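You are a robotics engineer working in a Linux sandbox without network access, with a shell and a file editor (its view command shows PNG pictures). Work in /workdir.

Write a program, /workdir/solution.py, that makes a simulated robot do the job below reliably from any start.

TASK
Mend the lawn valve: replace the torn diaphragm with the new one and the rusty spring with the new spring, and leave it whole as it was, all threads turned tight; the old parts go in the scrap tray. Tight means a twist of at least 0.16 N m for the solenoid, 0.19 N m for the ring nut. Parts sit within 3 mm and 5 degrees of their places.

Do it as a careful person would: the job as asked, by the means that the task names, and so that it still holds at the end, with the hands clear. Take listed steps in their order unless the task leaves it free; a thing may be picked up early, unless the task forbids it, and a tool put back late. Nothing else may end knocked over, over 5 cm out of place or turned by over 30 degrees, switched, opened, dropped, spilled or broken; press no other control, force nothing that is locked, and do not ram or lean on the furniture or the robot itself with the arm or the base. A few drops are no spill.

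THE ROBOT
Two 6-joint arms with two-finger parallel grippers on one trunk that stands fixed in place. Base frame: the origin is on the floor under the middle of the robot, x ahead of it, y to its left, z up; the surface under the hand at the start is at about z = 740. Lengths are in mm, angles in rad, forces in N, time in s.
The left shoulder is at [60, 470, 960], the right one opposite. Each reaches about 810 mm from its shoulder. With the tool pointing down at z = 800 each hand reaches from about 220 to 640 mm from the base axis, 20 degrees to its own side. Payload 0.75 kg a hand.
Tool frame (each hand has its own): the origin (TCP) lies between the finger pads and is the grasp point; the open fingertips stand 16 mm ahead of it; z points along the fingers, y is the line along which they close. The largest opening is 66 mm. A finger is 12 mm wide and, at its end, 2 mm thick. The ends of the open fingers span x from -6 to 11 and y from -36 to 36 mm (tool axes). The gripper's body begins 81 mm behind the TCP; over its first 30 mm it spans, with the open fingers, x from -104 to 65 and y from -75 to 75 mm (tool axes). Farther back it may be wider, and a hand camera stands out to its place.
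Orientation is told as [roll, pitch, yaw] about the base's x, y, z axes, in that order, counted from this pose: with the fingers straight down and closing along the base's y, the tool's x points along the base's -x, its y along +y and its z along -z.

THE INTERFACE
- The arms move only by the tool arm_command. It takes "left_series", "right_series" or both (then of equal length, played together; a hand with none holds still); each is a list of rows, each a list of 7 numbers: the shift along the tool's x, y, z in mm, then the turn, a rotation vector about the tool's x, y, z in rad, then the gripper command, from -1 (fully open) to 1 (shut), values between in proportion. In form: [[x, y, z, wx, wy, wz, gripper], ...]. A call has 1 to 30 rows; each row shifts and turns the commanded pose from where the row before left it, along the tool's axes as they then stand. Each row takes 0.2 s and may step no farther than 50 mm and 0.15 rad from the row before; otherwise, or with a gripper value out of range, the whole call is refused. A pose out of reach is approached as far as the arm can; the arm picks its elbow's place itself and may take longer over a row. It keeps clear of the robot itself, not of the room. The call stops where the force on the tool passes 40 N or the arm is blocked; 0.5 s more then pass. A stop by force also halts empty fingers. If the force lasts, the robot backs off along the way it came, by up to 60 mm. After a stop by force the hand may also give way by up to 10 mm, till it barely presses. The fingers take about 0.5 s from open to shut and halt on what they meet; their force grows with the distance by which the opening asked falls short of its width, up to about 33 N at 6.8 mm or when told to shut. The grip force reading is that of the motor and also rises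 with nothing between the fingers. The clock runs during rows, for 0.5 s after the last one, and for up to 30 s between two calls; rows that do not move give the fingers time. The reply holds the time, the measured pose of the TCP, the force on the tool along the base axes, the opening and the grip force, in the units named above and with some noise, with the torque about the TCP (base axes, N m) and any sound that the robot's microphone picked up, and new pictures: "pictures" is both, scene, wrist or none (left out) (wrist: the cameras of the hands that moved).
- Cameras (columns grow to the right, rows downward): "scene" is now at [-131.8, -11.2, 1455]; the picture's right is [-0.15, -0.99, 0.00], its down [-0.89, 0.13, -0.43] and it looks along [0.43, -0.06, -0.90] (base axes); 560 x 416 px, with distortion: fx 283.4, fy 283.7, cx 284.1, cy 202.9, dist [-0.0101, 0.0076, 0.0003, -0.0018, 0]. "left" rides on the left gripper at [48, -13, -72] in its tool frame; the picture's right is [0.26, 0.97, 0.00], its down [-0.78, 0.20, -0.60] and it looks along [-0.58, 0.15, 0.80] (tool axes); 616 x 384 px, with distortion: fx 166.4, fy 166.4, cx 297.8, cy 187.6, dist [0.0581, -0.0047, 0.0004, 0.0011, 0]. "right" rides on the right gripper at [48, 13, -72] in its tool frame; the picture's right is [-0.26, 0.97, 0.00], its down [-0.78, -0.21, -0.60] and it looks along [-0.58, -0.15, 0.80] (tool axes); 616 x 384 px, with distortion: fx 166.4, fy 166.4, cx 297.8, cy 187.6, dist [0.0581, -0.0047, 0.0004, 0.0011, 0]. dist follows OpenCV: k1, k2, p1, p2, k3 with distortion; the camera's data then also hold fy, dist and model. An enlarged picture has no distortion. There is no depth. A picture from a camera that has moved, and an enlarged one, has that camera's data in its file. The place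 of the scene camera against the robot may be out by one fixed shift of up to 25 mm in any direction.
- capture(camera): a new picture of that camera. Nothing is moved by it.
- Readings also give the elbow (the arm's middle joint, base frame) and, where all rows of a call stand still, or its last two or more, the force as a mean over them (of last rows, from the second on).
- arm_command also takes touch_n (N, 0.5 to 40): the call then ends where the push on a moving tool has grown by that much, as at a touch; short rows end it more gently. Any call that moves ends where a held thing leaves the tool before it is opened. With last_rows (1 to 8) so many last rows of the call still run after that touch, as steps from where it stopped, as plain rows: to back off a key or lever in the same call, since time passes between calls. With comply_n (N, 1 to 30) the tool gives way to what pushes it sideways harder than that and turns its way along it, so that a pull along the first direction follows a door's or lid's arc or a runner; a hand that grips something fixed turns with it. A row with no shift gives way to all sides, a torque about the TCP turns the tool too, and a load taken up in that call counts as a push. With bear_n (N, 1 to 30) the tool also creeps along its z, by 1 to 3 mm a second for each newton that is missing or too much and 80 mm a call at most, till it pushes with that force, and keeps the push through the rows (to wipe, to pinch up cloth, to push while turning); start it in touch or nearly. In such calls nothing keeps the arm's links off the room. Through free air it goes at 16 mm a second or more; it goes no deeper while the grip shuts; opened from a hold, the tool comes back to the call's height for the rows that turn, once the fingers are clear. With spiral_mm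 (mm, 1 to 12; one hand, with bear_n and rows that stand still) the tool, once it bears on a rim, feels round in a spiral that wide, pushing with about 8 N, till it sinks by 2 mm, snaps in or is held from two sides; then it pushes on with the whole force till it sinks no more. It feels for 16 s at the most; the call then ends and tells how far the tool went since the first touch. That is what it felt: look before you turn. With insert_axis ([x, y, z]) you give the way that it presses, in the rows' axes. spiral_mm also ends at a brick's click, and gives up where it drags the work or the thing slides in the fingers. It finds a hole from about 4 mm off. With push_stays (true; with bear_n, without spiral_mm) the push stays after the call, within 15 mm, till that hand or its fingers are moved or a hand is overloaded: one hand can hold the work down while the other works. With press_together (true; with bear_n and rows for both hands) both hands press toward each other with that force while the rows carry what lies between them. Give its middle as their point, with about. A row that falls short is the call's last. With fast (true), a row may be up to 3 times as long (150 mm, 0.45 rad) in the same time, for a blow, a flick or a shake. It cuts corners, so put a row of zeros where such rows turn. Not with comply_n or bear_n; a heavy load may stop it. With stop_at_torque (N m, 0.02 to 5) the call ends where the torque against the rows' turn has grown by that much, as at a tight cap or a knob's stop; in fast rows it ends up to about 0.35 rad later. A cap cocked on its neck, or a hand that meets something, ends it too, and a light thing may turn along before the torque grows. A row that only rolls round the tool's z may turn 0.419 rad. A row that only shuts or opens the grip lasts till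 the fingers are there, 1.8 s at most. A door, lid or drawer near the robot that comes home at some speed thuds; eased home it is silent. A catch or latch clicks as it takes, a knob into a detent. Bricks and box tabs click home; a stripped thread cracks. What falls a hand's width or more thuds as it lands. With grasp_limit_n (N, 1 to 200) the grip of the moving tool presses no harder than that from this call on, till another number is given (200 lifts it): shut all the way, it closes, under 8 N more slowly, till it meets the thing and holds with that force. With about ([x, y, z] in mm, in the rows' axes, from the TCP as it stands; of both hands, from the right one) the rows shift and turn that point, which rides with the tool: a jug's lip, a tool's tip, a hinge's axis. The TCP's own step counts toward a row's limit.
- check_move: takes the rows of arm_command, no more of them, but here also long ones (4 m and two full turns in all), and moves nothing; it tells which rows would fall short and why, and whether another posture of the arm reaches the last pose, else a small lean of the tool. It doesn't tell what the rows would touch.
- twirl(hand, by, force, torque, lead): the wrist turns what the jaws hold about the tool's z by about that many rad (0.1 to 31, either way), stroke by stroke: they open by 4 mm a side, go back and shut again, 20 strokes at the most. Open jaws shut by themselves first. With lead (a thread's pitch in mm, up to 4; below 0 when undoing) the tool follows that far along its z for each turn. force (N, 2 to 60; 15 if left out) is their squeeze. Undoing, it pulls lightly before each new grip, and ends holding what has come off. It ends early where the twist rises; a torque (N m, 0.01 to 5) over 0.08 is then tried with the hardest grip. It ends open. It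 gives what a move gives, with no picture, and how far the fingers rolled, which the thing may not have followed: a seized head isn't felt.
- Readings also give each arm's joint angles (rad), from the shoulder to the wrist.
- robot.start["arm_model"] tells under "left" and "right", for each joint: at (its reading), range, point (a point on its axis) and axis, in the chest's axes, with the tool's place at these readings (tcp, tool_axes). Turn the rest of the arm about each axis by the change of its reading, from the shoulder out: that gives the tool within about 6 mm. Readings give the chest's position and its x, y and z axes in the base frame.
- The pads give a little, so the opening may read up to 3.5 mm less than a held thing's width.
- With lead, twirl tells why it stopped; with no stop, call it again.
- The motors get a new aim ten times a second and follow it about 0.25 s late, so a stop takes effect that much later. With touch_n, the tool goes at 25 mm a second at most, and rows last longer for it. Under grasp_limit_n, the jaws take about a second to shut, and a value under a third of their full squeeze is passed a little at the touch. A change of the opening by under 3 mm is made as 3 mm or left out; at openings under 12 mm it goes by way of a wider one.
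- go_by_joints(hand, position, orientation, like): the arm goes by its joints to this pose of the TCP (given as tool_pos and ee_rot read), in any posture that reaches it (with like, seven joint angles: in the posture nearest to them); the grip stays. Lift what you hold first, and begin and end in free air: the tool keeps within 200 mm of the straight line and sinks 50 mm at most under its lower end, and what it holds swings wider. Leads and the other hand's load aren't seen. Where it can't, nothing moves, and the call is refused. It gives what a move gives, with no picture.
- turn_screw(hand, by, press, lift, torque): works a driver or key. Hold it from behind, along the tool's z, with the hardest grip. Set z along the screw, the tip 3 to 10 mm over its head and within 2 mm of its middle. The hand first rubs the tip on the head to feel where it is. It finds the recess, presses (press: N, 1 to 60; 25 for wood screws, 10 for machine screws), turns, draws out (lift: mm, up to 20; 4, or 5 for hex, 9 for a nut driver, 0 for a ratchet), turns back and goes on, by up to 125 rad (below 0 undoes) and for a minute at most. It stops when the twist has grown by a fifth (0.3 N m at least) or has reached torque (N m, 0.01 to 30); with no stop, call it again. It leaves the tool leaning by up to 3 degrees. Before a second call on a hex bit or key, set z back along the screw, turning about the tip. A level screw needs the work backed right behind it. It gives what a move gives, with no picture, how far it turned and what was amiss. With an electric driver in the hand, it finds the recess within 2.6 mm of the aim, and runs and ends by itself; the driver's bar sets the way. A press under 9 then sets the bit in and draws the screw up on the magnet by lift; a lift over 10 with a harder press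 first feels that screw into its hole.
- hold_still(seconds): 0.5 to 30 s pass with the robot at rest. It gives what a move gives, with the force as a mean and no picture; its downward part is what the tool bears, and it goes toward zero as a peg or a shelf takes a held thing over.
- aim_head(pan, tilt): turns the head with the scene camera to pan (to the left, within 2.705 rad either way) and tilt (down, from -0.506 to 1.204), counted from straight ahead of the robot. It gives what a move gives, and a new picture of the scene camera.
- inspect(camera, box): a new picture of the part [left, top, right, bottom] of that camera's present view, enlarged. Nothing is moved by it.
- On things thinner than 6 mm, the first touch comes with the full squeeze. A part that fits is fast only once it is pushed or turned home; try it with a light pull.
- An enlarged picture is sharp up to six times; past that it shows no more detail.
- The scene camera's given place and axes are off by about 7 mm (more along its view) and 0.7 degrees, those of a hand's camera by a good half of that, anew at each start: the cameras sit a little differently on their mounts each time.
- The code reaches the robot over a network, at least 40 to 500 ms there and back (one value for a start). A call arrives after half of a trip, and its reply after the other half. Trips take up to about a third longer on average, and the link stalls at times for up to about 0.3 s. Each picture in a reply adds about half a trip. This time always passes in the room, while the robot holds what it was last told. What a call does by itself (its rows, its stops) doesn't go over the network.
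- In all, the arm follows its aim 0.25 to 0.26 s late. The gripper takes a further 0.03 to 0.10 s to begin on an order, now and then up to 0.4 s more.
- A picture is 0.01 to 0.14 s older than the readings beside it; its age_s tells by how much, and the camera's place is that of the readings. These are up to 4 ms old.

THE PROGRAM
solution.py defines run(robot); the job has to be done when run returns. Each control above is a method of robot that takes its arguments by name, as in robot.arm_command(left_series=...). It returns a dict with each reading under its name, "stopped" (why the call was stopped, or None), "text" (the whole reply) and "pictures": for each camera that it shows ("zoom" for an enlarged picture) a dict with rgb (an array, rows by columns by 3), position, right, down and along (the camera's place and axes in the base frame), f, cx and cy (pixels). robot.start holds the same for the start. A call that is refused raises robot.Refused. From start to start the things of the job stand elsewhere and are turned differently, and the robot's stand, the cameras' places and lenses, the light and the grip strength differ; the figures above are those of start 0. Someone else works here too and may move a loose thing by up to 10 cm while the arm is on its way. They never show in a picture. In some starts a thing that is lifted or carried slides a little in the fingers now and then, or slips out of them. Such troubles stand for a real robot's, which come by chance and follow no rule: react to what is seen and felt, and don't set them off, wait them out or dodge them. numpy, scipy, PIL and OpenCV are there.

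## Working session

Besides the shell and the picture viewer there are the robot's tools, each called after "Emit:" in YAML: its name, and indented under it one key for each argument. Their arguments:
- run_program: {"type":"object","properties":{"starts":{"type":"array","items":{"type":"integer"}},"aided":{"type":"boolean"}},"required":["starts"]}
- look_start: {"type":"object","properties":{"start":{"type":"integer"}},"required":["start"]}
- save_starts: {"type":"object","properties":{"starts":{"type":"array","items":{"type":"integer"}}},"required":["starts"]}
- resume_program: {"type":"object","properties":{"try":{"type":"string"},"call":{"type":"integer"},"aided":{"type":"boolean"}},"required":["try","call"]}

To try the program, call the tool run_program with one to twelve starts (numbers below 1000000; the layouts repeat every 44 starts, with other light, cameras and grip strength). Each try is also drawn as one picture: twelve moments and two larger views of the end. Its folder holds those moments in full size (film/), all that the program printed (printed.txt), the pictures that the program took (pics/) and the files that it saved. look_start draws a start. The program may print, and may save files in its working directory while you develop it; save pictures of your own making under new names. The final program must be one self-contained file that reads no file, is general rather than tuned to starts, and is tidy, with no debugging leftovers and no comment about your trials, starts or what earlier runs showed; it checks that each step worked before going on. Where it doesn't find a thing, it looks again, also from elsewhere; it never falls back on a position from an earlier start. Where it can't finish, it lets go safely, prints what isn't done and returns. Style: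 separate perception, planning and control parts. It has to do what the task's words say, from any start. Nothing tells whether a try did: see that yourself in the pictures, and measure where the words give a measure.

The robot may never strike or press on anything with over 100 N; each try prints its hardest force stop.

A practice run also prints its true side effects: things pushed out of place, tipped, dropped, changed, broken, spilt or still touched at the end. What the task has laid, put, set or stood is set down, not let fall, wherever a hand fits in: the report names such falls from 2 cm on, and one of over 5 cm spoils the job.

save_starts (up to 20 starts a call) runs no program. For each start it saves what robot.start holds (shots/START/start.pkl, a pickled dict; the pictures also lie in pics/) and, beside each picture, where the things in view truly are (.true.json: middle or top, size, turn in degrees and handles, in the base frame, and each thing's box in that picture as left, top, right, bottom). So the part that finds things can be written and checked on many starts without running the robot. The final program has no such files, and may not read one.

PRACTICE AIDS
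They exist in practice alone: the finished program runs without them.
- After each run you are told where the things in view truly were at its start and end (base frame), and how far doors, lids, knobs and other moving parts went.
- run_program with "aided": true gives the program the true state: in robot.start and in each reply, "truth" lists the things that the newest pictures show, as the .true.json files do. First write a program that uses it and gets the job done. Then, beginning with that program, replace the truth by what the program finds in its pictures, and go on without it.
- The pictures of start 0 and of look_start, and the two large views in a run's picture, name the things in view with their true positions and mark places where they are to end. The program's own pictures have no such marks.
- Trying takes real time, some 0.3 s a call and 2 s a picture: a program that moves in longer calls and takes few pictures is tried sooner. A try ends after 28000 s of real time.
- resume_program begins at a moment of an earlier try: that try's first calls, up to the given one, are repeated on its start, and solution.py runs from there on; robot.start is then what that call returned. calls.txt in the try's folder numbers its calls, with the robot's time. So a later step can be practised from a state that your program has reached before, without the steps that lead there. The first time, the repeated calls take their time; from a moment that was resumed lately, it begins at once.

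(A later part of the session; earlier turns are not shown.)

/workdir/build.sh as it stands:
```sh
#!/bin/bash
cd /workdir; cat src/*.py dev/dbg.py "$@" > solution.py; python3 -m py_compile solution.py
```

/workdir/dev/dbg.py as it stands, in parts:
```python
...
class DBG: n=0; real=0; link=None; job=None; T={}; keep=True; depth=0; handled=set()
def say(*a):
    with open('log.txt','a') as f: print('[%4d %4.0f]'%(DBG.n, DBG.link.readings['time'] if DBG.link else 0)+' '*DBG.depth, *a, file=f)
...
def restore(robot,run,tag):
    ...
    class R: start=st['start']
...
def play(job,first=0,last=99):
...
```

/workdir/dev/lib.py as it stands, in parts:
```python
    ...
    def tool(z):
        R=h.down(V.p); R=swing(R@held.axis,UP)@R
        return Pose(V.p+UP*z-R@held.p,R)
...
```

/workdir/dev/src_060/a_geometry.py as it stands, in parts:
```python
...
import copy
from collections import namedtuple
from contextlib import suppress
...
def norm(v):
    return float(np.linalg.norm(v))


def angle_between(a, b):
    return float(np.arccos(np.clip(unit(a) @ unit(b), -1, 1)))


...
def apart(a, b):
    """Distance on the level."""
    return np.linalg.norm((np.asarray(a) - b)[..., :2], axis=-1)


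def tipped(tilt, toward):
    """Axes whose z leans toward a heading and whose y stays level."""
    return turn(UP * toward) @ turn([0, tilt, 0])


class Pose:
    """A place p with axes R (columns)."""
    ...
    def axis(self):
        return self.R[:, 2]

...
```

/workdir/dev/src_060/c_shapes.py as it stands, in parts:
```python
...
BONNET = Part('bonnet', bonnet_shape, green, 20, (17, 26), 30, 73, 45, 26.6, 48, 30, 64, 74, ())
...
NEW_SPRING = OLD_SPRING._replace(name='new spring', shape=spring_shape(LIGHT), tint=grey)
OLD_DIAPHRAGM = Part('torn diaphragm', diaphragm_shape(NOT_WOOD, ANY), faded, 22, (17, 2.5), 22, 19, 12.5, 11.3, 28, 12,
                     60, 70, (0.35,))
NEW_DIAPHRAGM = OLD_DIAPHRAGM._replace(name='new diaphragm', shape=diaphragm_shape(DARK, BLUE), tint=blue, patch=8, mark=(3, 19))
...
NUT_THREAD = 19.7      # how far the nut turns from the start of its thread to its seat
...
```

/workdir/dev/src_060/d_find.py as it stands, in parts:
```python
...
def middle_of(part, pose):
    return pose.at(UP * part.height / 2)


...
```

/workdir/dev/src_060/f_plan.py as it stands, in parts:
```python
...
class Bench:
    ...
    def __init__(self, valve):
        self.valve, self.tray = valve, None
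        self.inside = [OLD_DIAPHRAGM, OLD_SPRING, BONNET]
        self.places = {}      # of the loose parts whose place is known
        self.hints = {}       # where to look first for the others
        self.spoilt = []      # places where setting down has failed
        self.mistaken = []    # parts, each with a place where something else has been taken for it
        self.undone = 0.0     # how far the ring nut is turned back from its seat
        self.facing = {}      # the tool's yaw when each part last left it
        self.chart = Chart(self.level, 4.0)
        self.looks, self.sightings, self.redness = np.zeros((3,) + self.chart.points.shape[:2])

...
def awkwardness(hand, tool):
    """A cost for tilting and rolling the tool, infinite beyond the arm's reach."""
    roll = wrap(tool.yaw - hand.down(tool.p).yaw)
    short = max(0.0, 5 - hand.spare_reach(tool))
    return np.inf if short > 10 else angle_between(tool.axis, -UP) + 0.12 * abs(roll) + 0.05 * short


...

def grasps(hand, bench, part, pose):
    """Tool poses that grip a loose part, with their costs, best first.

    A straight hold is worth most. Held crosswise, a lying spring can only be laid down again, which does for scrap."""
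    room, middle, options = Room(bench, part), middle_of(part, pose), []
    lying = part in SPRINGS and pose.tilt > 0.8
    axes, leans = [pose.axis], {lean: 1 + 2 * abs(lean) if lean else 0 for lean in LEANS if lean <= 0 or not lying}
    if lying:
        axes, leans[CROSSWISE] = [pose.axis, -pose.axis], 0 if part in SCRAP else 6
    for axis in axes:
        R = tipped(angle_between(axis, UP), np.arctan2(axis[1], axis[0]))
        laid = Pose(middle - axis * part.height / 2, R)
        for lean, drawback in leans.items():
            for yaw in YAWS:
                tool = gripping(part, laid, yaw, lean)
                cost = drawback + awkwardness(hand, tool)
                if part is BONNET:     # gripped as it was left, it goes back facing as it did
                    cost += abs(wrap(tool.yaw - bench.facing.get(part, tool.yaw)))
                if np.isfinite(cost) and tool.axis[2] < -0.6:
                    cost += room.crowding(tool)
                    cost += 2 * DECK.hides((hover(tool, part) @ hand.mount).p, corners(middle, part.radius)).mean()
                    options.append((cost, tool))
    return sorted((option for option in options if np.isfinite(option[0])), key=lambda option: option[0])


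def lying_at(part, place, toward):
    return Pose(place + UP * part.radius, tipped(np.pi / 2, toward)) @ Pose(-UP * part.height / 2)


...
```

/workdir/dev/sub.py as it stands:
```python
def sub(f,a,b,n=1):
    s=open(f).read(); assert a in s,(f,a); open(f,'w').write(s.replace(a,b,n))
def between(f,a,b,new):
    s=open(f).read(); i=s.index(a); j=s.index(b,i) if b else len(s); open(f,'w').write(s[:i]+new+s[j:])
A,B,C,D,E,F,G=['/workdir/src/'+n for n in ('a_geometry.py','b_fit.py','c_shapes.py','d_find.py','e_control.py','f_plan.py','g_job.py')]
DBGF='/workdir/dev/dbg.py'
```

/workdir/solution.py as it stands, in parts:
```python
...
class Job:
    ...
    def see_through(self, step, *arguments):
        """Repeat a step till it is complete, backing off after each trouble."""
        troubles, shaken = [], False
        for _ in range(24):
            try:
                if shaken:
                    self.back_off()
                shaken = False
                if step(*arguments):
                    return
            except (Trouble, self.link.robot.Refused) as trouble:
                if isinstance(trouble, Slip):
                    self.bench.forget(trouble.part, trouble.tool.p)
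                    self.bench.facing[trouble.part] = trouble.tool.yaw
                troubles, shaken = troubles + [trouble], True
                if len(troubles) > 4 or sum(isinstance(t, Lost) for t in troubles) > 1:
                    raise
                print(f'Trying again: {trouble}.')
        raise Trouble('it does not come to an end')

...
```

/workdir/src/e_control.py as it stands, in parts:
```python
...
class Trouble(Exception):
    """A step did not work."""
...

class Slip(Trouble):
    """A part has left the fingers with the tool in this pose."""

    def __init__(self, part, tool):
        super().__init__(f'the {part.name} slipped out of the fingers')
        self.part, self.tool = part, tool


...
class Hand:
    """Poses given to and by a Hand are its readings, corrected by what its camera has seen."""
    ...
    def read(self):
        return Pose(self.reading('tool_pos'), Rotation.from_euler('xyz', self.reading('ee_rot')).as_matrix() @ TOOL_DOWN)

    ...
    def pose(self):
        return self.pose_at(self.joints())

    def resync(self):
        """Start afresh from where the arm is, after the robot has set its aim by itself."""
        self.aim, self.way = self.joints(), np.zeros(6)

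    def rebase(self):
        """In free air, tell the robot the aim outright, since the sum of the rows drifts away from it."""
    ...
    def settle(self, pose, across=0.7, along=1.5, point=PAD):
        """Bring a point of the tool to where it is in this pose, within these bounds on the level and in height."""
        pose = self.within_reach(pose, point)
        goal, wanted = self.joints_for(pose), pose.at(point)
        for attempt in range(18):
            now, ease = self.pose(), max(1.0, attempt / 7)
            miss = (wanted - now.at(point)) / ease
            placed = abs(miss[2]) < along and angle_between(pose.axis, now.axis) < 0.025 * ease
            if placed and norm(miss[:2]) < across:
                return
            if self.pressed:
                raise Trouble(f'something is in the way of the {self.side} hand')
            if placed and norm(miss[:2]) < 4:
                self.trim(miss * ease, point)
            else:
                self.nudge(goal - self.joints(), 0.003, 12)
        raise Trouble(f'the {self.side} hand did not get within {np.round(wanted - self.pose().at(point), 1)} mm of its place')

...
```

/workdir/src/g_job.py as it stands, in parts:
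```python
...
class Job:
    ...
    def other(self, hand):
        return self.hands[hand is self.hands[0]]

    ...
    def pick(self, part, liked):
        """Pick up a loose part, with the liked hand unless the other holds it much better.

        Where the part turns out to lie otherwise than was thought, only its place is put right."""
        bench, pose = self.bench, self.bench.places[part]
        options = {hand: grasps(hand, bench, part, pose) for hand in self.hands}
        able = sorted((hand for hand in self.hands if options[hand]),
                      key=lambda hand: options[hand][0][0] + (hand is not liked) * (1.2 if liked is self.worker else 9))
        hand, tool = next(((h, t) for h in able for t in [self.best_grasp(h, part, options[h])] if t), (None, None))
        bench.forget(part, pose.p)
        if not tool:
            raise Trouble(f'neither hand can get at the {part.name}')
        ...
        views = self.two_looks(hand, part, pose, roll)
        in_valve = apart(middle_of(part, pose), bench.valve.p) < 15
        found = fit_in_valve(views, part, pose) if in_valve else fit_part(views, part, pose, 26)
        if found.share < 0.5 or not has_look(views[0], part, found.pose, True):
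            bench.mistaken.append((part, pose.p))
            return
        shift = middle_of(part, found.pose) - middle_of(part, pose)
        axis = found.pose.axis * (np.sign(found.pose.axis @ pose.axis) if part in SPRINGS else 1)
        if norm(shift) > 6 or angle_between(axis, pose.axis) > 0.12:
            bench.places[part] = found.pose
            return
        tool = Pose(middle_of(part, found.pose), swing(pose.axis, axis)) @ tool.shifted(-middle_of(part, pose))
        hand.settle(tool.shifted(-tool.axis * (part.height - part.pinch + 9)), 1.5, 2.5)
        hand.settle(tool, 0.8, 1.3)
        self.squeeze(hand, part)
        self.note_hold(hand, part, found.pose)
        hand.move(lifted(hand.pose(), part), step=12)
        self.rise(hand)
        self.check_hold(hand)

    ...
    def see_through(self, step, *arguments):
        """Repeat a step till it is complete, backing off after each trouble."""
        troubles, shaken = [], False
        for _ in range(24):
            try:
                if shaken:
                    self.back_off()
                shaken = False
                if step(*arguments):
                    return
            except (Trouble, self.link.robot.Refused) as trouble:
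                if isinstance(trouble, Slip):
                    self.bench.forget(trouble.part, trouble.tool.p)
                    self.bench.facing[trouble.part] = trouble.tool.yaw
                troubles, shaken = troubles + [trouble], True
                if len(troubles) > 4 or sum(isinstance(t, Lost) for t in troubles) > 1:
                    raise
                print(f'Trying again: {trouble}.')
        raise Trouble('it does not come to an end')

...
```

View /workdir/view/m426.png

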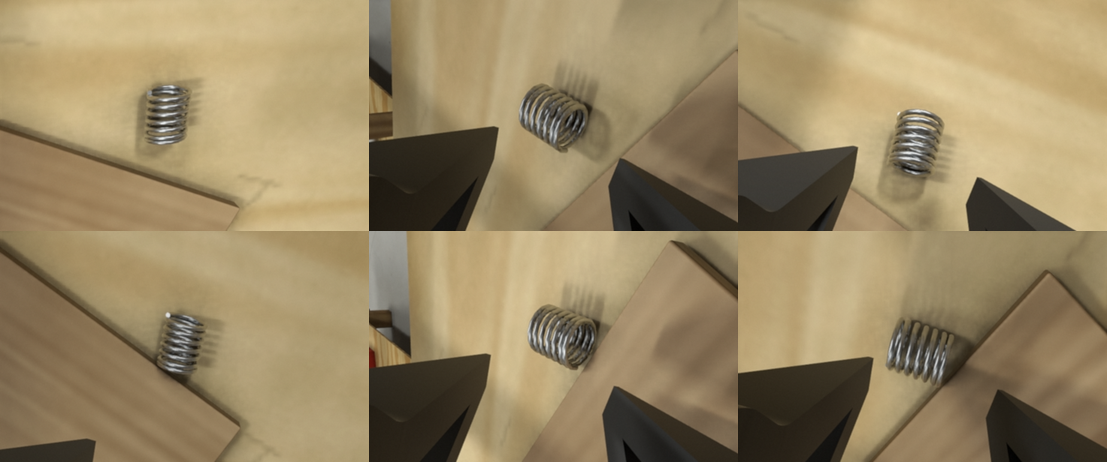

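```bash
cd /workdir && cat > /tmp/ed.py <<'EOF'
exec(open('/workdir/dev/sub.py').read())
sub(A,"from collections import namedtuple","from collections import Counter, namedtuple")
sub(E,'''class Slip(Trouble):''','''class Blocked(Trouble):
    """Something is in the way of a hand that was to go to this pose."""

    def __init__(self, side, tool):
        super().__init__(f'something is in the way of the {side} hand')
        self.tool = tool


class Slip(Trouble):''')
sub(E,"                raise Trouble(f'something is in the way of the {self.side} hand')","                raise Blocked(self.side, pose)")
sub(F,"""        self.mistaken = []    # parts""","""        self.blocked = []     # poses that the tool was kept from reaching
        self.revised = Counter()     # how often in a row a close look has found each part to lie otherwise than was thought
        self.mistaken = []    # parts""")
sub(F,'''def grasps(hand, bench, part, pose):''','''def is_alike(tool, other):
    """Whether two poses of the tool put the fingers in much the same places."""
    return norm(tool.p - other.p) < 25 and tool.axis @ other.axis > 0.9 and abs(tool.R[:, 1] @ other.R[:, 1]) > 0.85


def grasps(hand, bench, part, pose):''')
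sub(F,"cost = drawback + awkwardness(hand, tool)\n","cost = drawback + awkwardness(hand, tool) + 6 * sum(is_alike(tool, bad) for bad in bench.blocked)\n")
sub(G,'''        Where the part turns out to lie otherwise than was thought, only its place is put right."""''',
'''        Where the part turns out to lie otherwise than was thought, only its place is put right. The bounds for that widen
        with each time, since what then still differs is the hand's own error, which changes with its posture."""''')
sub(G,'''        if norm(shift) > 6 or angle_between(axis, pose.axis) > 0.12:
            bench.places[part] = found.pose
            return
''','''        if max(norm(shift) / 6, angle_between(axis, pose.axis) / 0.12) > max(1, 0.75 * bench.revised[part]):
            bench.places[part] = found.pose
            bench.revised[part] += 1
            return
        bench.revised[part] = 0
''')
sub(G,'''                if isinstance(trouble, Slip):''','''                if isinstance(trouble, Blocked):
                    self.bench.blocked.append(trouble.tool)
                if isinstance(trouble, Slip):''')
EOF
python3 /tmp/ed.py && diff -r src dev/src_060; grep -n "def restore" -A28 dev/dbg.py; grep -n "def play" -A14 dev/dbg.py; sed -n '378,441p' runs/061_start426/calls.txt | awk '{printf "%s:%s ", $1, $4}'
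```

```text
diff -r src/a_geometry.py dev/src_060/a_geometry.py
3c3
< from collections import Counter, namedtuple
---
> from collections import namedtuple
diff -r src/e_control.py dev/src_060/e_control.py
19,26d18
< class Blocked(Trouble):
<     """Something is in the way of a hand that was to go to this pose."""
< 
<     def __init__(self, side, tool):
<         super().__init__(f'something is in the way of the {side} hand')
<         self.tool = tool
< 
< 
329c321
<                 raise Blocked(self.side, pose)
---
>                 raise Trouble(f'something is in the way of the {self.side} hand')
diff -r src/f_plan.py dev/src_060/f_plan.py
21,22d20
<         self.blocked = []     # poses that the tool was kept from reaching
<         self.revised = Counter()     # how often in a row a close look has found each part to lie otherwise than was thought
132,136d129
< def is_alike(tool, other):
<     """Whether two poses of the tool put the fingers in much the same places."""
<     return norm(tool.p - other.p) < 25 and tool.axis @ other.axis > 0.9 and abs(tool.R[:, 1] @ other.R[:, 1]) > 0.85
< 
< 
152c145
<                 cost = drawback + awkwardness(hand, tool) + 6 * sum(is_alike(tool, bad) for bad in bench.blocked)
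---
>                 cost = drawback + awkwardness(hand, tool)
diff -r src/g_job.py dev/src_060/g_job.py
401,402c401
<         Where the part turns out to lie otherwise than was thought, only its place is put right. The bounds for that widen
<         with each time, since what then still differs is the hand's own error, which changes with its posture."""
---
>         Where the part turns out to lie otherwise than was thought, only its place is put right."""
424c423
<         if max(norm(shift) / 6, angle_between(axis, pose.axis) / 0.12) > max(1, 0.75 * bench.revised[part]):
---
>         if norm(shift) > 6 or angle_between(axis, pose.axis) > 0.12:
426d424
<             bench.revised[part] += 1
428d425
<         bench.revised[part] = 0
635,636d631
<                 if isinstance(trouble, Blocked):
<                     self.bench.blocked.append(trouble.tool)
100:def restore(robot,run,tag):
101-    st=_pk.load(open(f'/workdir/runs/{run}/stash_{tag}.pkl','rb')); DBG.start=st['start']; now=robot.start
102-    class R: start=st['start']
103-    job=Job(R); job.link.robot=robot; job.link.readings=now; DBG.link=job.link; DBG.n=st['n']
104-    parts={p.name:p for p in (NUT,BONNET,*SPRINGS,*DIAPHRAGMS)}
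105-    for h,d in zip(job.hands,st['hands']):
106-        h.twist,h.shift,h.mount,h.aim,h.way,h.opening,h.camera_bias=d['twist'],d['shift'],Pose(*d['mount']),d['aim'],d['way'],d['opening'],d['bias']
107-        h.gains=d.get('gains',np.ones(3)); job.head.gains=st.get('hgains',np.ones(3))
108-        h.hold=d['hold'] and Hold(parts[d['hold'][0]],Pose(*d['hold'][1]))
109-    job.out=[h for h in job.hands if h.side in st['out']]; job.worker=[h for h in job.hands if h.side==st['worker']][0]
110-    job.head.shift,job.head.picture=st['head']; b=job.bench=Bench(Pose(*st['valve'])); b.tray=st['tray'] and Pose(*st['tray'])
111-    b.inside=[parts[n] for n in st['inside']]; b.places={parts[k]:Pose(*v) for k,v in st['places'].items()}; b.looks,b.sightings,b.redness=st['bare']; b.hints={parts[k]:v for k,v in st['hints'].items()}; b.undone=st['undone']
112-    return job
113-def play(job,first=0,last=99):
114-    DBG.job=job
115-    try:
116-        for k,(name,action,*args) in enumerate(job.steps()):
117-            if first<=k<=last:
118-                say('#### step',k,name); job.see_through(action,*args); snapshot(job,k+1)
119-        say('steps done'); return True
120-    except Exception as e:
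121-        say(_tb.format_exc()[-700:]); print('FAILED step',k,name,repr(e)[:150]); return False
122-def fresh(robot):
123-    DBG.start={k:v for k,v in robot.start.items()}; job=Job(robot); DBG.link=job.link; return job
124-def peek(job,tag,save=None,names=('ring nut','bonnet','valve')):
125-    h=job.worker; r=job.link.call('capture',camera=h.side); p=h.pose()
126-    say(tag,p.p,'w',h.width,'F',np.array(h.reading('contact_force')),'M',h.reading('moment'),'q6 %.3f'%h.joints()[5],'lag %.0f'%(1000*(h.aim-h.joints())[5]),*[T(n) for n in names])
127-    if save: _Im.fromarray(r['pictures'][h.side]['rgb']).save(save+'.png')
128-_tw=Hand.twist_to
113:def play(job,first=0,last=99):
114-    DBG.job=job
115-    try:
116-        for k,(name,action,*args) in enumerate(job.steps()):
117-            if first<=k<=last:
118-                say('#### step',k,name); job.see_through(action,*args); snapshot(job,k+1)
119-        say('steps done'); return True
120-    except Exception as e:
121-        say(_tb.format_exc()[-700:]); print('FAILED step',k,name,repr(e)[:150]); return False
122-def fresh(robot):
123-    DBG.start={k:v for k,v in robot.start.items()}; job=Job(robot); DBG.link=job.link; return job
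124-def peek(job,tag,save=None,names=('ring nut','bonnet','valve')):
125-    h=job.worker; r=job.link.call('capture',camera=h.side); p=h.pose()
126-    say(tag,p.p,'w',h.width,'F',np.array(h.reading('contact_force')),'M',h.reading('moment'),'q6 %.3f'%h.joints()[5],'lag %.0f'%(1000*(h.aim-h.joints())[5]),*[T(n) for n in names])
127-    if save: _Im.fromarray(r['pictures'][h.side]['rgb']).save(save+'.png')
378:inspect 379:inspect 380:arm_command 381:inspect 382:check_move 383:arm_command 384:go_by_joints 385:arm_command 386:check_move 387:arm_command 388:inspect 389:arm_command 390:inspect 391:arm_command 392:go_by_joints 393:arm_command 394:arm_command 395:capture 396:inspect 397:check_move 398:go_by_joints 399:arm_command 400:check_move 401:arm_command 402:inspect 403:arm_command 404:inspect 405:arm_command 406:arm_command 407:arm_command 408:arm_command 409:arm_command 410:arm_command 411:arm_command 412:go_by_joints 413:arm_command 414:go_by_joints 415:arm_command 416:arm_command 417:capture 418:inspect 419:check_move 420:go_by_joints 421:arm_command 422:check_move 423:arm_command 424:inspect 425:arm_command 426:inspect 427:check_move 428:check_move 429:arm_command 430:inspect 431:arm_command 432:inspect 433:check_move 434:check_move 435:arm_command 436:inspect 437:arm_command 438:inspect 439:check_move 440:check_move 441:arm_command 
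```

```bash
cd /workdir && cat > dev/r5.py <<'EOF'
def run(robot):
    job=restore(robot,'062_start426',5); b=job.bench; DBG.job=job
    b.inside=[NEW_DIAPHRAGM]; b.places.pop(NEW_DIAPHRAGM,None); b.places[OLD_DIAPHRAGM]=Pose([361,-250,744.]); b.undone=NUT_THREAD
    b.places[BONNET]=Pose([304,167,b.places[BONNET].p[2]])
    b.places[NEW_SPRING]=lying_at(NEW_SPRING,np.array([374.3,487.8,b.level+1]),np.radians(6))
    job.out=[job.hands[0]]; job.hands[0].opening=NEW_SPRING.opening
    for h in job.hands: h.resync()
    job.hands[0].rebase()
    play(job,7,7)
EOF
./build.sh dev/r5.py && python3 dev/unused.py
```

```text
unused defs ['run']
unused stores ['_']
longest 131 lines 2119
```

Emit:
resume_program:
  try: "061_start426"
  call: 396
  aided: true

```text
start 426: the program ran to its end; ended at 544 s after 81 calls; force stops 0; side effects: none; picture: runs/064_start426/film.png
truly, at the start (base frame, mm): lawn valve body middle [488.0, 124.0, 775.0], turned -32.0 degrees; new diaphragm middle [496.0, 350.0, 756.0], turned 95.0 degrees; new spring middle [357.0, 394.0, 750.0], turned 71.0 degrees; valve bonnet middle [488.0, 124.0, 823.0], turned -32.0 degrees; solenoid middle [488.0, 124.0, 856.0], turned -32.0 degrees; ring nut middle [488.0, 124.0, 810.0], turned -32.0 degrees; scrap top [383.0, -281.0, 744.0], turned -77.0 degrees; diffuser middle [310.0, -100.0, 752.0], turned -79.0 degrees; scrap tray middle [383.0, -281.0, 754.0], turned -77.0 degrees; diffuser middle [510.0, -420.0, 752.0], turned -4.0 degrees
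truly, at the end (base frame, mm): lawn valve body middle [488.0, 124.0, 775.0], turned -32.0 degrees; new diaphragm middle [488.0, 124.0, 810.0], turned -3.0 degrees; new spring middle [488.0, 124.0, 816.0], turned -163.0 degrees; valve bonnet middle [304.0, 167.0, 759.0], turned 44.0 degrees; solenoid middle [304.0, 167.0, 792.0], turned 44.0 degrees; ring nut middle [304.0, 168.0, 750.0], turned -140.0 degrees; torn diaphragm middle [361.0, -250.0, 754.0], turned 6.0 degrees; rusty spring middle [381.0, -312.0, 755.0], turned -3.0 degrees; scrap top [382.0, -276.0, 744.0], turned -78.0 degrees; leaflet middle [752.0, 43.0, 873.0], turned -89.0 degrees; diffuser middle [310.0, -100.0, 752.0], turned -79.0 degrees; diffuser middle [510.0, -420.0, 752.0], turned -4.0 degrees; scrap tray middle [382.0, -276.0, 754.0], turned -78.0 degrees; valve spares board middle [454.0, 434.0, 744.0], turned -111.0 degrees; carbon mini cartridge middle [630.0, -460.0, 783.0], turned 10.0 degrees
```

```bash
cd /workdir && grep -v plug runs/064_start426/log.txt | cut -c1-210 | head -70; cat runs/064_start426/printed.txt
```

```text
[ 237  456] #### step 7 put in the new spring
[ 237  456] > pick new spring left
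[ 238  456]  grasp left (array([384.2, 488.8, 758.6]), 'tilt', array([-4. , 38.2]), 'roll 0.0') cost 3.77 1 checks
[ 245  465]  fit_part new spring 2 [378.4 489.5 747.8] d [ 4.1  1.7 -3.4] tilt [ 15.4 -87.4] share 0.65 128 T[378, 489, 750] y-87.0 t90
[ 254  475]  gripped left [388.3 492.  753.4] tilt [-6.6 38.9] w 19.4 22.1 F [4.  0.  0.6] M [0.02, 0.1, -0.03] lag [ -1 -21  -5   0   1   3] q6 0.05
[ 257  478]  fit_held new spring pinch [ 2.6  0.4 10.9] d [-0.5  0.4  1. ] lean -54.2 was -51.8 share 0.81 59 w 19.4 T[378, 490, 925] y-82.0 t90
[ 257  478] places new spring [[400, 32], [536, 236], [596, 320], [304, 596]]
[ 257  478] > set_down left  
[ 261  484]  fit_held new spring pinch [ 2.6  0.5 11. ] d [0.  0.1 0.1] lean -54.7 was -54.2 share 0.67 51 w 19.4 T[405, 34, 788] y-91.0 t176
[ 271  493]  lowered short 5.9 in 9 calls, off [-0. -4.]
[ 271  493]   left [392.   27.9 758.8] tilt [ -0.7 -55.9] w 19.4 22.0 F [-3.1  4.5  4.1] M [0.01, 0.03, 0.09] lag [  5  -6 -10   8   2   6] q6 2.25
[ 273  496] > pick new spring left
[ 274  496]  grasp left (array([401.3,  26.6, 764.6]), 'tilt', array([0., 0.]), 'roll 0.1') cost 0.01 1 checks
[ 280  507]  fit_part new spring 2 [405.4  27.4 750.8] d [ 5.5 -0.7 -1.3] tilt [-0.1 -1. ] share 0.77 128 T[405, 30, 752] y-91.0 t175
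[ 285  513]  gripped left [406.9  27.1 764.2] tilt [-0. -1.] w 19.2 22.4 F [-3.4  4.6 -0.1] M [-0.07, -0.01, -0.03] lag [ -2 -21 -11   1  -1   4] q6 0.10
[ 288  516]  fit_held new spring pinch [ 2.1 -0.2 12.2] d [ 0.7 -0.2  0.4] lean 0.8 was 0.0 share 0.85 53 w 19.2 T[405, 33, 921] y-92.0 t179
[ 288  516] > insert new spring
[ 290  520]  plate [487.2 122.1 740.6] d [0.1 0.5] yaw 149.5 share 1.00 98 T[488, 124, 775] y-32.0 t0
[ 291  520]  fit_held new spring pinch [ 2.2  0.1 12.1] d [ 0.1  0.3 -0.1] lean 0.9 was 0.8 share 0.47 55 w 19.2 T[487, 124, 920] y-166.0 t179
[ 293  522]  plate [487.3 121.5 740.6] d [ 0.1 -0.6] yaw 149.6 share 1.00 61 T[488, 124, 775] y-32.0 t0
[ 310  538]  lowered short -0.0 in 9 calls, off [0.2 0.1]
[ 310  538]   left [486.6 119.6 828.8] tilt [0.9 0.2] w 18.9 21.6 F [ 1.3 -0.9  3.6] M [0.03, 0.02, -0.08] lag [ -4 -10  -1   0  -4   1] q6 -1.40
[ 312  540] > find_in_valve new spring
[ 314  541]  plate [487.  121.7 740.6] d [-0.3  0.2] yaw 149.6 share 1.00 63 T[488, 124, 775] y-32.0 t0
[ 317  543]  seated new spring miss [ 0.7 -0.9 -1.3] t4 share 0.76 128 look True T[488, 124, 816] y-163.0 t180 T[488, 124, 775] y-32.0 t0
[ 317  543] === stash 8 at call 317
[ 317  543] steps done
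```

```bash
cd /workdir && sed -i 's/np.array(\[374.3,487.8,b.level+1\]),np.radians(6))/np.array([377.3,486.3,b.level+9]),np.radians(179))/' dev/r5.py && ./build.sh dev/r5.py
```

```text
(no output)
```

Emit:
resume_program:
  try: "061_start426"
  call: 418
  aided: true

```text
start 426: the program ran to its end; ended at 595 s after 108 calls; force stops 0; side effects: none; picture: runs/065_start426/film.png
truly, at the start (base frame, mm): lawn valve body middle [488.0, 124.0, 775.0], turned -32.0 degrees; new diaphragm middle [496.0, 350.0, 756.0], turned 95.0 degrees; new spring middle [357.0, 394.0, 750.0], turned 71.0 degrees; valve bonnet middle [488.0, 124.0, 823.0], turned -32.0 degrees; solenoid middle [488.0, 124.0, 856.0], turned -32.0 degrees; ring nut middle [488.0, 124.0, 810.0], turned -32.0 degrees; scrap top [383.0, -281.0, 744.0], turned -77.0 degrees; diffuser middle [310.0, -100.0, 752.0], turned -79.0 degrees; scrap tray middle [383.0, -281.0, 754.0], turned -77.0 degrees; diffuser middle [510.0, -420.0, 752.0], turned -4.0 degrees
truly, at the end (base frame, mm): lawn valve body middle [488.0, 124.0, 775.0], turned -32.0 degrees; new diaphragm middle [488.0, 125.0, 810.0], turned -3.0 degrees; new spring middle [488.0, 125.0, 816.0], turned -160.0 degrees; valve bonnet middle [304.0, 167.0, 759.0], turned 44.0 degrees; solenoid middle [304.0, 167.0, 792.0], turned 44.0 degrees; ring nut middle [304.0, 168.0, 750.0], turned -140.0 degrees; torn diaphragm middle [361.0, -250.0, 754.0], turned 6.0 degrees; rusty spring middle [381.0, -312.0, 755.0], turned -3.0 degrees; scrap top [382.0, -276.0, 744.0], turned -78.0 degrees; leaflet middle [752.0, 43.0, 873.0], turned -89.0 degrees; diffuser middle [310.0, -100.0, 752.0], turned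 -79.0 degrees; diffuser middle [510.0, -420.0, 752.0], turned -4.0 degrees; scrap tray middle [382.0, -276.0, 754.0], turned -78.0 degrees; valve spares board middle [441.0, 428.0, 744.0], turned -110.0 degrees; carbon mini cartridge middle [630.0, -460.0, 783.0], turned 10.0 degrees
```

```bash
cd /workdir && grep -v plug runs/065_start426/log.txt | cut -c1-210 | head -70; cat runs/065_start426/printed.txt
```

```text
[ 237  480] #### step 7 put in the new spring
[ 237  480] > pick new spring left
[ 238  480]  grasp left (array([387.2, 486.1, 766.6]), 'tilt', array([ 0.7, 38.4]), 'roll -0.1') cost 3.48 1 checks
[ 245  488]  fit_part new spring 2 [378.9 488.9 748.1] d [  1.6   2.6 -11.1] tilt [  7.4 -87.7] share 0.70 128 T[378, 489, 750] y-87.0 t90
[ 245  488] > pick new spring left
[ 246  488]  grasp left (array([389. , 489.8, 755.1]), 'tilt', array([-3.4, 40.3]), 'roll 0.0') cost 3.96 1 checks
[ 251  495]  fit_part new spring 2 [379.1 489.  748.2] d [0.2 0.1 0.1] tilt [-8.2 92.2] share 0.68 128 T[378, 489, 750] y-87.0 t90
[ 262  506]  settle took 10
[ 263  508]  gripped left [389.6 489.7 754.3] tilt [-3.9 40.3] w 19.4 22.3 F [-0.8  0.5  0.3] M [0.02, -0.07, -0.03] lag [ -3 -16  -9   2   6   5] q6 0.01
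[ 266  511]  fit_held new spring pinch [ 2.8  0.2 11.4] d [-0.1  0.2  0.9] lean -54.4 was -52.1 share 0.76 55 w 19.4 T[376, 489, 926] y-87.0 t90
[ 266  511] places new spring [[400, 32], [536, 236], [596, 320], [304, 596]]
[ 266  511] > set_down left  
[ 270  517]  fit_held new spring pinch [ 2.7  0.4 11.6] d [-0.   0.2  0.1] lean -54.8 was -54.4 share 0.68 53 w 19.4 T[406, 33, 789] y-90.0 t175
[ 279  526]  lowered short 7.4 in 8 calls, off [ 1.2 -4.1]
[ 279  526]   left [393.   27.9 760.7] tilt [ -0.3 -55.8] w 19.4 22.7 F [-0.6  2.4  1.8] M [0.07, 0.01, 0.05] lag [ -4  -6 -17   0   3  -6] q6 2.25
[ 281  528] > pick new spring left
[ 282  528]  grasp left (array([402.6,  26.4, 764.6]), 'tilt', array([0., 0.]), 'roll 0.1') cost 0.01 1 checks
[ 288  539]  fit_part new spring 2 [407.4  27.2 750.8] d [ 6.2 -0.7 -1.3] tilt [-0.6 -0.8] share 0.77 128 T[407, 30, 754] y-90.0 t174
[ 288  539] > pick new spring left
[ 289  539]  grasp left (array([408.5,  25.8, 763.4]), 'tilt', array([-0.6, -0.8]), 'roll 0.0') cost 0.02 1 checks
[ 294  546]  fit_part new spring 2 [407.5  26.7 751.1] d [ 0.1 -0.4  0.3] tilt [-0.5 -0.7] share 0.77 128 T[407, 30, 754] y-90.0 t174
[ 306  558]  settle took 10
[ 307  560]  gripped left [409.4  24.4 766.6] tilt [-0.7 -0.8] w 18.9 20.3 F [-6.1  8.7  0.7] M [-0.08, 0.0, -0.02] lag [ -3 -21  -8   5  -9   5] q6 0.02
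[ 310  564]  fit_held new spring pinch [ 4.6  0.2 13.9] d [ 1.4  0.2 -0. ] lean -0.4 was -0.2 share 0.81 57 w 18.9 T[408, 34, 917] y-91.0 t179
[ 310  564] > insert new spring
[ 312  567]  plate [487.4 121.8 740.6] d [0.3 0.2] yaw 149.5 share 0.99 97 T[488, 124, 775] y-32.0 t0
[ 313  567]  fit_held new spring pinch [ 4.7  0.2 13.8] d [ 0.   0.1 -0.1] lean -0.3 was -0.4 share 0.46 56 w 18.9 T[488, 122, 919] y-160.0 t179
[ 315  570]  plate [487.1 121.7 740.6] d [-0.2 -0. ] yaw 149.6 share 1.00 65 T[488, 124, 775] y-32.0 t0
[ 327  580]  settle took 12
[ 337  589]  lowered short -0.8 in 10 calls, off [-0.   0.3]
[ 337  589]   left [484.8 118.2 829.7] tilt [-0.2  0.5] w 18.9 19.9 F [-0.7  1.7  3.7] M [0.0, 0.09, -0.01] lag [-5 -9 -3  5 -5 11] q6 -1.41
[ 339  592] > find_in_valve new spring
[ 341  593]  plate [487.  121.5 740.6] d [-0.1 -0.2] yaw 149.6 share 1.00 63 T[488, 124, 775] y-32.0 t0
[ 344  595]  seated new spring miss [ 0.1  0.3 -1.9] t4 share 0.71 128 look True T[488, 125, 816] y-160.0 t180 T[488, 124, 775] y-32.0 t0
[ 344  595] === stash 8 at call 344
[ 344  595] steps done
```

```bash
cd /workdir && cat > dev/r6.py <<'EOF'
def run(robot):
    global fit_part
    job=restore(robot,'062_start426',5); b=job.bench; DBG.job=job
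    b.inside=[NEW_DIAPHRAGM]; b.places.pop(NEW_DIAPHRAGM,None); b.places[OLD_DIAPHRAGM]=Pose([361,-250,744.]); b.undone=NUT_THREAD
    b.places[BONNET]=Pose([304,167,b.places[BONNET].p[2]])
    b.places[NEW_SPRING]=lying_at(NEW_SPRING,np.array([378.5,489,b.level]),np.radians(5))
    job.out=[job.hands[0]]; job.hands[0].opening=NEW_SPRING.opening
    for h in job.hands: h.resync()
    job.hands[0].rebase()
    # the first descent is reported as blocked; fits of the lying spring flip by 9 degrees
    st=Hand.settle; n=[0,0]
    def settle(self,pose,*a,**k):
        n[0]+=1
        if n[0]==1: say('INJECT blocked'); raise Blocked(self.side,pose)
        return st(self,pose,*a,**k)
    Hand.settle=settle
    fp=fit_part
    def flip(views,part,guess,*a,**k):
        f=fp(views,part,guess,*a,**k)
        if len(views)==2 and f.pose.tilt>0.8 and apart(f.pose.p,[378,489,0])<40:
            n[1]+=1; m=middle_of(part,f.pose); ax=f.pose.axis*np.sign(f.pose.axis[0])
            R=tipped(np.pi/2+np.radians(9)*(n[1]%2),np.arctan2(ax[1],ax[0])); f=f._replace(pose=Pose(m-R[:,2]*part.height/2,R)); say('INJECT el',-9*(n[1]%2),'revised',b.revised[part])
        return f
    fit_part=flip
    play(job,7,7)
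EOF
./build.sh dev/r6.py
```

```text
(no output)
```

Emit:
resume_program:
  try: "061_start426"
  call: 418
  aided: true

```text
start 426: the program ran to its end; ended at 690 s after 189 calls; force stops 0; side effects: none; picture: runs/066_start426/film.png
truly, at the start (base frame, mm): lawn valve body middle [488.0, 124.0, 775.0], turned -32.0 degrees; new diaphragm middle [496.0, 350.0, 756.0], turned 95.0 degrees; new spring middle [357.0, 394.0, 750.0], turned 71.0 degrees; valve bonnet middle [488.0, 124.0, 823.0], turned -32.0 degrees; solenoid middle [488.0, 124.0, 856.0], turned -32.0 degrees; ring nut middle [488.0, 124.0, 810.0], turned -32.0 degrees; scrap top [383.0, -281.0, 744.0], turned -77.0 degrees; diffuser middle [310.0, -100.0, 752.0], turned -79.0 degrees; scrap tray middle [383.0, -281.0, 754.0], turned -77.0 degrees; diffuser middle [510.0, -420.0, 752.0], turned -4.0 degrees
truly, at the end (base frame, mm): lawn valve body middle [488.0, 124.0, 775.0], turned -32.0 degrees; new diaphragm middle [488.0, 124.0, 810.0], turned -1.0 degrees; new spring middle [488.0, 124.0, 816.0], turned -166.0 degrees; valve bonnet middle [304.0, 167.0, 759.0], turned 44.0 degrees; solenoid middle [304.0, 167.0, 792.0], turned 44.0 degrees; ring nut middle [304.0, 168.0, 750.0], turned -140.0 degrees; torn diaphragm middle [361.0, -250.0, 754.0], turned 6.0 degrees; rusty spring middle [381.0, -312.0, 755.0], turned -3.0 degrees; scrap top [382.0, -276.0, 744.0], turned -78.0 degrees; leaflet middle [752.0, 43.0, 873.0], turned -89.0 degrees; diffuser middle [310.0, -100.0, 752.0], turned -79.0 degrees; diffuser middle [510.0, -420.0, 752.0], turned -4.0 degrees; scrap tray middle [382.0, -276.0, 754.0], turned -78.0 degrees; valve spares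 board middle [430.0, 429.0, 744.0], turned -109.0 degrees; carbon mini cartridge middle [630.0, -460.0, 783.0], turned 10.0 degrees
Trying again: something is in the way of the left hand.
Trying again: something is in the way of the left hand.
```

```bash
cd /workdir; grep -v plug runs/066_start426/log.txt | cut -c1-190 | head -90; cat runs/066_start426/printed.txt
```

```text
[ 237  480] #### step 7 put in the new spring
[ 237  480] > pick new spring left
[ 238  480]  grasp left (array([388.4, 489.9, 757.6]), 'tilt', array([-3.3, 38.3]), 'roll 0.0') cost 3.98 1 checks
[ 245  489]  fit_part new spring 2 [378.2 489.3 747.3] d [-0.3  0.3 -2.9] tilt [-13.1  97.4] share 0.65 128 T[378, 489, 750] y-87.0 t90
[ 245  489]  INJECT el -9 revised 0
[ 245  489] > pick new spring left
[ 246  489]  grasp left (array([383.4, 490. , 757.6]), 'tilt', array([-1.2,  8.9]), 'roll 0.1') cost 3.68 1 checks
[ 251  496]  fit_part new spring 2 [378.8 488.8 750. ] d [ 0.5 -0.5  2.7] tilt [-10.5  91.1] share 0.59 128 T[378, 489, 750] y-87.0 t90
[ 251  496]  INJECT el 0 revised 1
[ 251  496] > pick new spring left
[ 252  496]  grasp left (array([388.6, 489.9, 757.4]), 'tilt', array([-4.4, 38.2]), 'roll 0.1') cost 3.99 1 checks
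[ 257  503]  fit_part new spring 2 [377.6 489.1 746.9] d [-1.2  0.4 -3.2] tilt [-10.1  97.8] share 0.63 128 T[378, 489, 750] y-87.0 t90
[ 257  503]  INJECT el -9 revised 2
[ 257  503]  INJECT blocked
[ 257  503]  TROUBLE in pick something is in the way of the left hand
[ 259  506] > lookouts 
[ 264  510] fit_part new spring 1 [382.7 487.9 736. ] d [  2.7  -0.1 -16.1] tilt [-85.9 -10.8] share 0.69 62 T[378, 489, 750] y-87.0 t90
[ 264  510] > pick new spring left
[ 265  510]  grasp left (array([378.6, 497.1, 758.8]), 'tilt', array([-34.7,  -4.4]), 'roll 1.6') cost 3.93 1 checks
[ 270  515]  fit_part new spring 2 [376.4 492.7 748.6] d [-3.4  5.  -2.3] tilt [-11.4  91.4] share 0.61 124 T[378, 489, 750] y-87.0 t90
[ 270  515]  INJECT el 0 revised 0
[ 270  515] > pick new spring left
[ 271  515]  grasp left (array([379.8, 493.2, 759.6]), 'tilt', array([0., 0.]), 'roll 0.1') cost 4.35 1 checks
[ 276  524]  fit_part new spring 2 [378.9 489.3 754.1] d [ 2.5 -3.5  5.5] tilt [ 5.9 95.9] share 0.61 128 T[378, 489, 750] y-87.0 t90
[ 276  524]  INJECT el -9 revised 1
[ 276  524] > pick new spring left
[ 277  524]  grasp left (array([384.1, 489. , 764.4]), 'tilt', array([0.6, 9. ]), 'roll -0.1') cost 3.48 1 checks
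[ 282  531]  fit_part new spring 2 [378.5 488.6 749.9] d [-0.4 -0.7 -4.2] tilt [-9.4 91.1] share 0.65 126 T[378, 489, 750] y-87.0 t90
[ 282  531]  INJECT el 0 revised 2
[ 282  531] > pick new spring left
[ 283  531]  grasp left (array([381.9, 488.9, 760.9]), 'tilt', array([0., 0.]), 'roll 0.0') cost 4.35 1 checks
[ 288  538]  fit_part new spring 2 [378.4 488.6 751.2] d [-0.   0.   1.3] tilt [-9.6 91.1] share 0.59 126 T[378, 489, 750] y-87.0 t90
[ 288  538]  INJECT el -9 revised 3
[ 294  545]  TROUBLE in settle something is in the way of the left hand
[ 295  546] MOVED valve spares board [437.0, 429.0, 744.0] [430.0, 429.0, 744.0] last seen at 294
[ 296  547] > lookouts 
[ 302  551] fit_part new spring 1 [372.2 488.7 756.1] d [-3.8  0.7  4. ] tilt [11.8 89.9] share 0.66 64 T[373, 491, 750] y-98.0 t90
[ 302  551] > pick new spring left
[ 303  551]  grasp left (array([375.1, 482.8, 765.5]), 'tilt', array([29.8, -3.3]), 'roll -0.2') cost 3.81 1 checks
[ 308  558]  fit_part new spring 2 [371.7 486.6 749.9] d [-0.5 -2.1 -6.2] tilt [-11.8 -87.1] share 0.73 128 T[373, 491, 750] y-98.0 t90
[ 308  558]  INJECT el 0 revised 0
[ 308  558] > pick new spring left
[ 309  558]  grasp left (array([381.5, 485.3, 757.3]), 'tilt', array([ 5.2, 38.1]), 'roll -0.2') cost 4.33 1 checks
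[ 314  566]  fit_part new spring 2 [373.4 490.4 747.4] d [ 1.7  3.8 -2.5] tilt [ 9.7 96.7] share 0.64 128 T[373, 491, 750] y-98.0 t90
[ 314  566]  INJECT el -9 revised 1
[ 314  566] > pick new spring left
[ 315  566]  grasp left (array([378.5, 489.8, 757.7]), 'tilt', array([0.9, 9. ]), 'roll -0.2') cost 3.66 1 checks
[ 320  573]  fit_part new spring 2 [374.1 489.9 749.6] d [ 0.7 -0.4  2.2] tilt [ 8.  91.3] share 0.64 126 T[373, 491, 750] y-98.0 t90
[ 320  573]  INJECT el 0 revised 2
[ 326  581]  gripped left [377.1 489.3 761.8] tilt [-0.   0.3] w 19.4 22.2 F [-2.1 -1.5  0.3] M [0.04, -0.05, 0.02] lag [ -4 -13  -3  10  -9  15] q6 -0.15
[ 329  584]  fit_held new spring pinch [ 2.4 -0.2 11.8] d [ 0.9 -0.2 -0.5] lean -89.9 was -89.7 share 0.84 56 w 19.4 T[370, 490, 920] y-97.0 t90
[ 329  584] places new spring [[400, 32], [536, 236], [596, 320], [304, 596]]
[ 329  584] > set_down left  
[ 333  590]  fit_held new spring pinch [ 2.6 -0.3 11.3] d [ 0.3 -0.1 -0.4] lean -90.2 was -89.9 share 0.88 56 w 19.4 T[540, 235, 788] y-31.0 t90
[ 341  598]  lowered short 8.4 in 7 calls, off [0.9 0.1]
[ 341  598]   left [538.7 239.8 760.9] tilt [ 0.1 -0.4] w 19.4 22.1 F [ 3.3 -1.5  6.4] M [0.0, 0.11, -0.03] lag [ -4 -15   3   7  -7   9] q6 1.51
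[ 343  601] > pick new spring left
[ 344  601]  grasp left (array([541.9, 244.7, 757.6]), 'tilt', array([-33.3,  19.2]), 'roll 1.5') cost 4.16 1 checks
[ 349  608]  fit_part new spring 2 [537.7 238.3 749.5] d [ 0.8  2.2 -0.7] tilt [-78.2  45.8] share 0.75 128 T[536, 237, 750] y-31.0 t90
[ 360  620]  gripped left [543.7 246.5 757.1] tilt [-33.6  19.5] w 19.4 22.0 F [ 3.6 -0.9 -0.2] M [-0.01, 0.08, -0.04] lag [  3 -28  -5   0   4  -1] q6 1.02
[ 363  622]  fit_held new spring pinch [ 1.9 -0.5 12.7] d [-0.  -0.5  1.4] lean -55.4 was -51.8 share 0.81 57 w 19.4 T[535, 237, 921] y-32.0 t90
[ 363  622] places new spring [[400, 32], [536, 236], [596, 320], [304, 596]]
[ 363  622] > set_down left  
[ 367  628]  fit_held new spring pinch [ 2.2 -0.2 12.2] d [ 0.3  0.2 -0.4] lean -54.7 was -55.4 share 0.52 56 w 19.4 T[405, 38, 788] y-91.0 t175
[ 378  638]  lowered short 5.8 in 10 calls, off [ 1.5 -1.5]
[ 378  638]   left [392.3  31.  759.1] tilt [ -0.2 -55.9] w 19.4 22.3 F [-0.8  5.6  4. ] M [0.04, 0.02, -0.14] lag [ -3 -10  -9   8   0   7] q6 2.26
[ 380  641] > pick new spring left
[ 381  641]  grasp left (array([402.9,  29.1, 764.6]), 'tilt', array([0., 0.]), 'roll 0.1') cost 0.01 1 checks
[ 387  652]  fit_part new spring 2 [407.   30.2 750.5] d [ 5.5 -0.3 -1.6] tilt [-0.5 -1.1] share 0.79 128 T[407, 33, 752] y-91.0 t177
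[ 395  661]  gripped left [406.9  29.1 763.8] tilt [-0.8 -0.9] w 19.2 21.9 F [-1.8  1.3  0.4] M [0.09, 0.03, 0.03] lag [ -1 -28  -7   8  -3   2] q6 0.13
[ 398  664]  fit_held new spring pinch [ 1.2 -0.1 12.1] d [ 0.2 -0.1  0.3] lean 0.5 was -0.1 share 0.80 54 w 19.2 T[408, 34, 920] y-91.0 t180
[ 398  664] > insert new spring
[ 400  668]  plate [487.4 121.9 740.6] d [0.3 0.3] yaw 149.5 share 0.99 95 T[488, 124, 775] y-32.0 t0
[ 401  668]  fit_held new spring pinch [ 1.2  0.2 12. ] d [ 0.   0.3 -0.1] lean 0.2 was 0.5 share 0.56 54 w 19.2 T[487, 127, 923] y-167.0 t179
[ 403  670]  plate [487.2 121.5 740.6] d [-0.1 -0.4] yaw 149.6 share 1.00 61 T[488, 124, 775] y-32.0 t0
[ 418  684]  lowered short -0.3 in 10 calls, off [-0.1 -0.7]
[ 418  684]   left [486.2 119.7 828.3] tilt [0.6 0.1] w 19.2 22.1 F [ 2.  -1.3  5. ] M [0.0, 0.07, -0.01] lag [ -3 -10   4   6  -7   0] q6 -1.41
[ 420  686] > find_in_valve new spring
[ 422  688]  plate [487.2 121.8 740.6] d [-0.   0.3] yaw 149.6 share 1.00 64 T[488, 124, 775] y-32.0 t0
[ 425  690]  seated new spring miss [ 0.3 -0.8 -1.6] t4 share 0.75 128 look True T[488, 124, 816] y-166.0 t180 T[488, 124, 775] y-32.0 t0
[ 425  690] === stash 8 at call 425
[ 425  690] steps done
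Trying again: something is in the way of the left hand.
Trying again: something is in the way of the left hand.
```

```bash
cd /workdir && python3 - <<'EOF'
exec(open('/workdir/dev/sub.py').read())
sub(G,"for _ in range(24):","for _ in range(32):")
EOF
cat src/*.py > solution.py && python3 -m py_compile solution.py && python3 dev/unused.py && rm -rf dev/src_067 && cp -r src dev/src_067 && md5sum solution.py && grep -n "open(\|pickle\|truth\|print(" solution.py
```

```text
unused defs ['run']
unused stores ['_']
longest 131 lines 2119
023a5bd01472f6085e6753adf4f9a5d0  solution.py
2090:                print(f'Trying again: {trouble}.')
2119:    print('Not done: ' + '; '.join(not_done) + '.' if not_done else 'The valve is mended and the old parts are in the scrap tray.')
```

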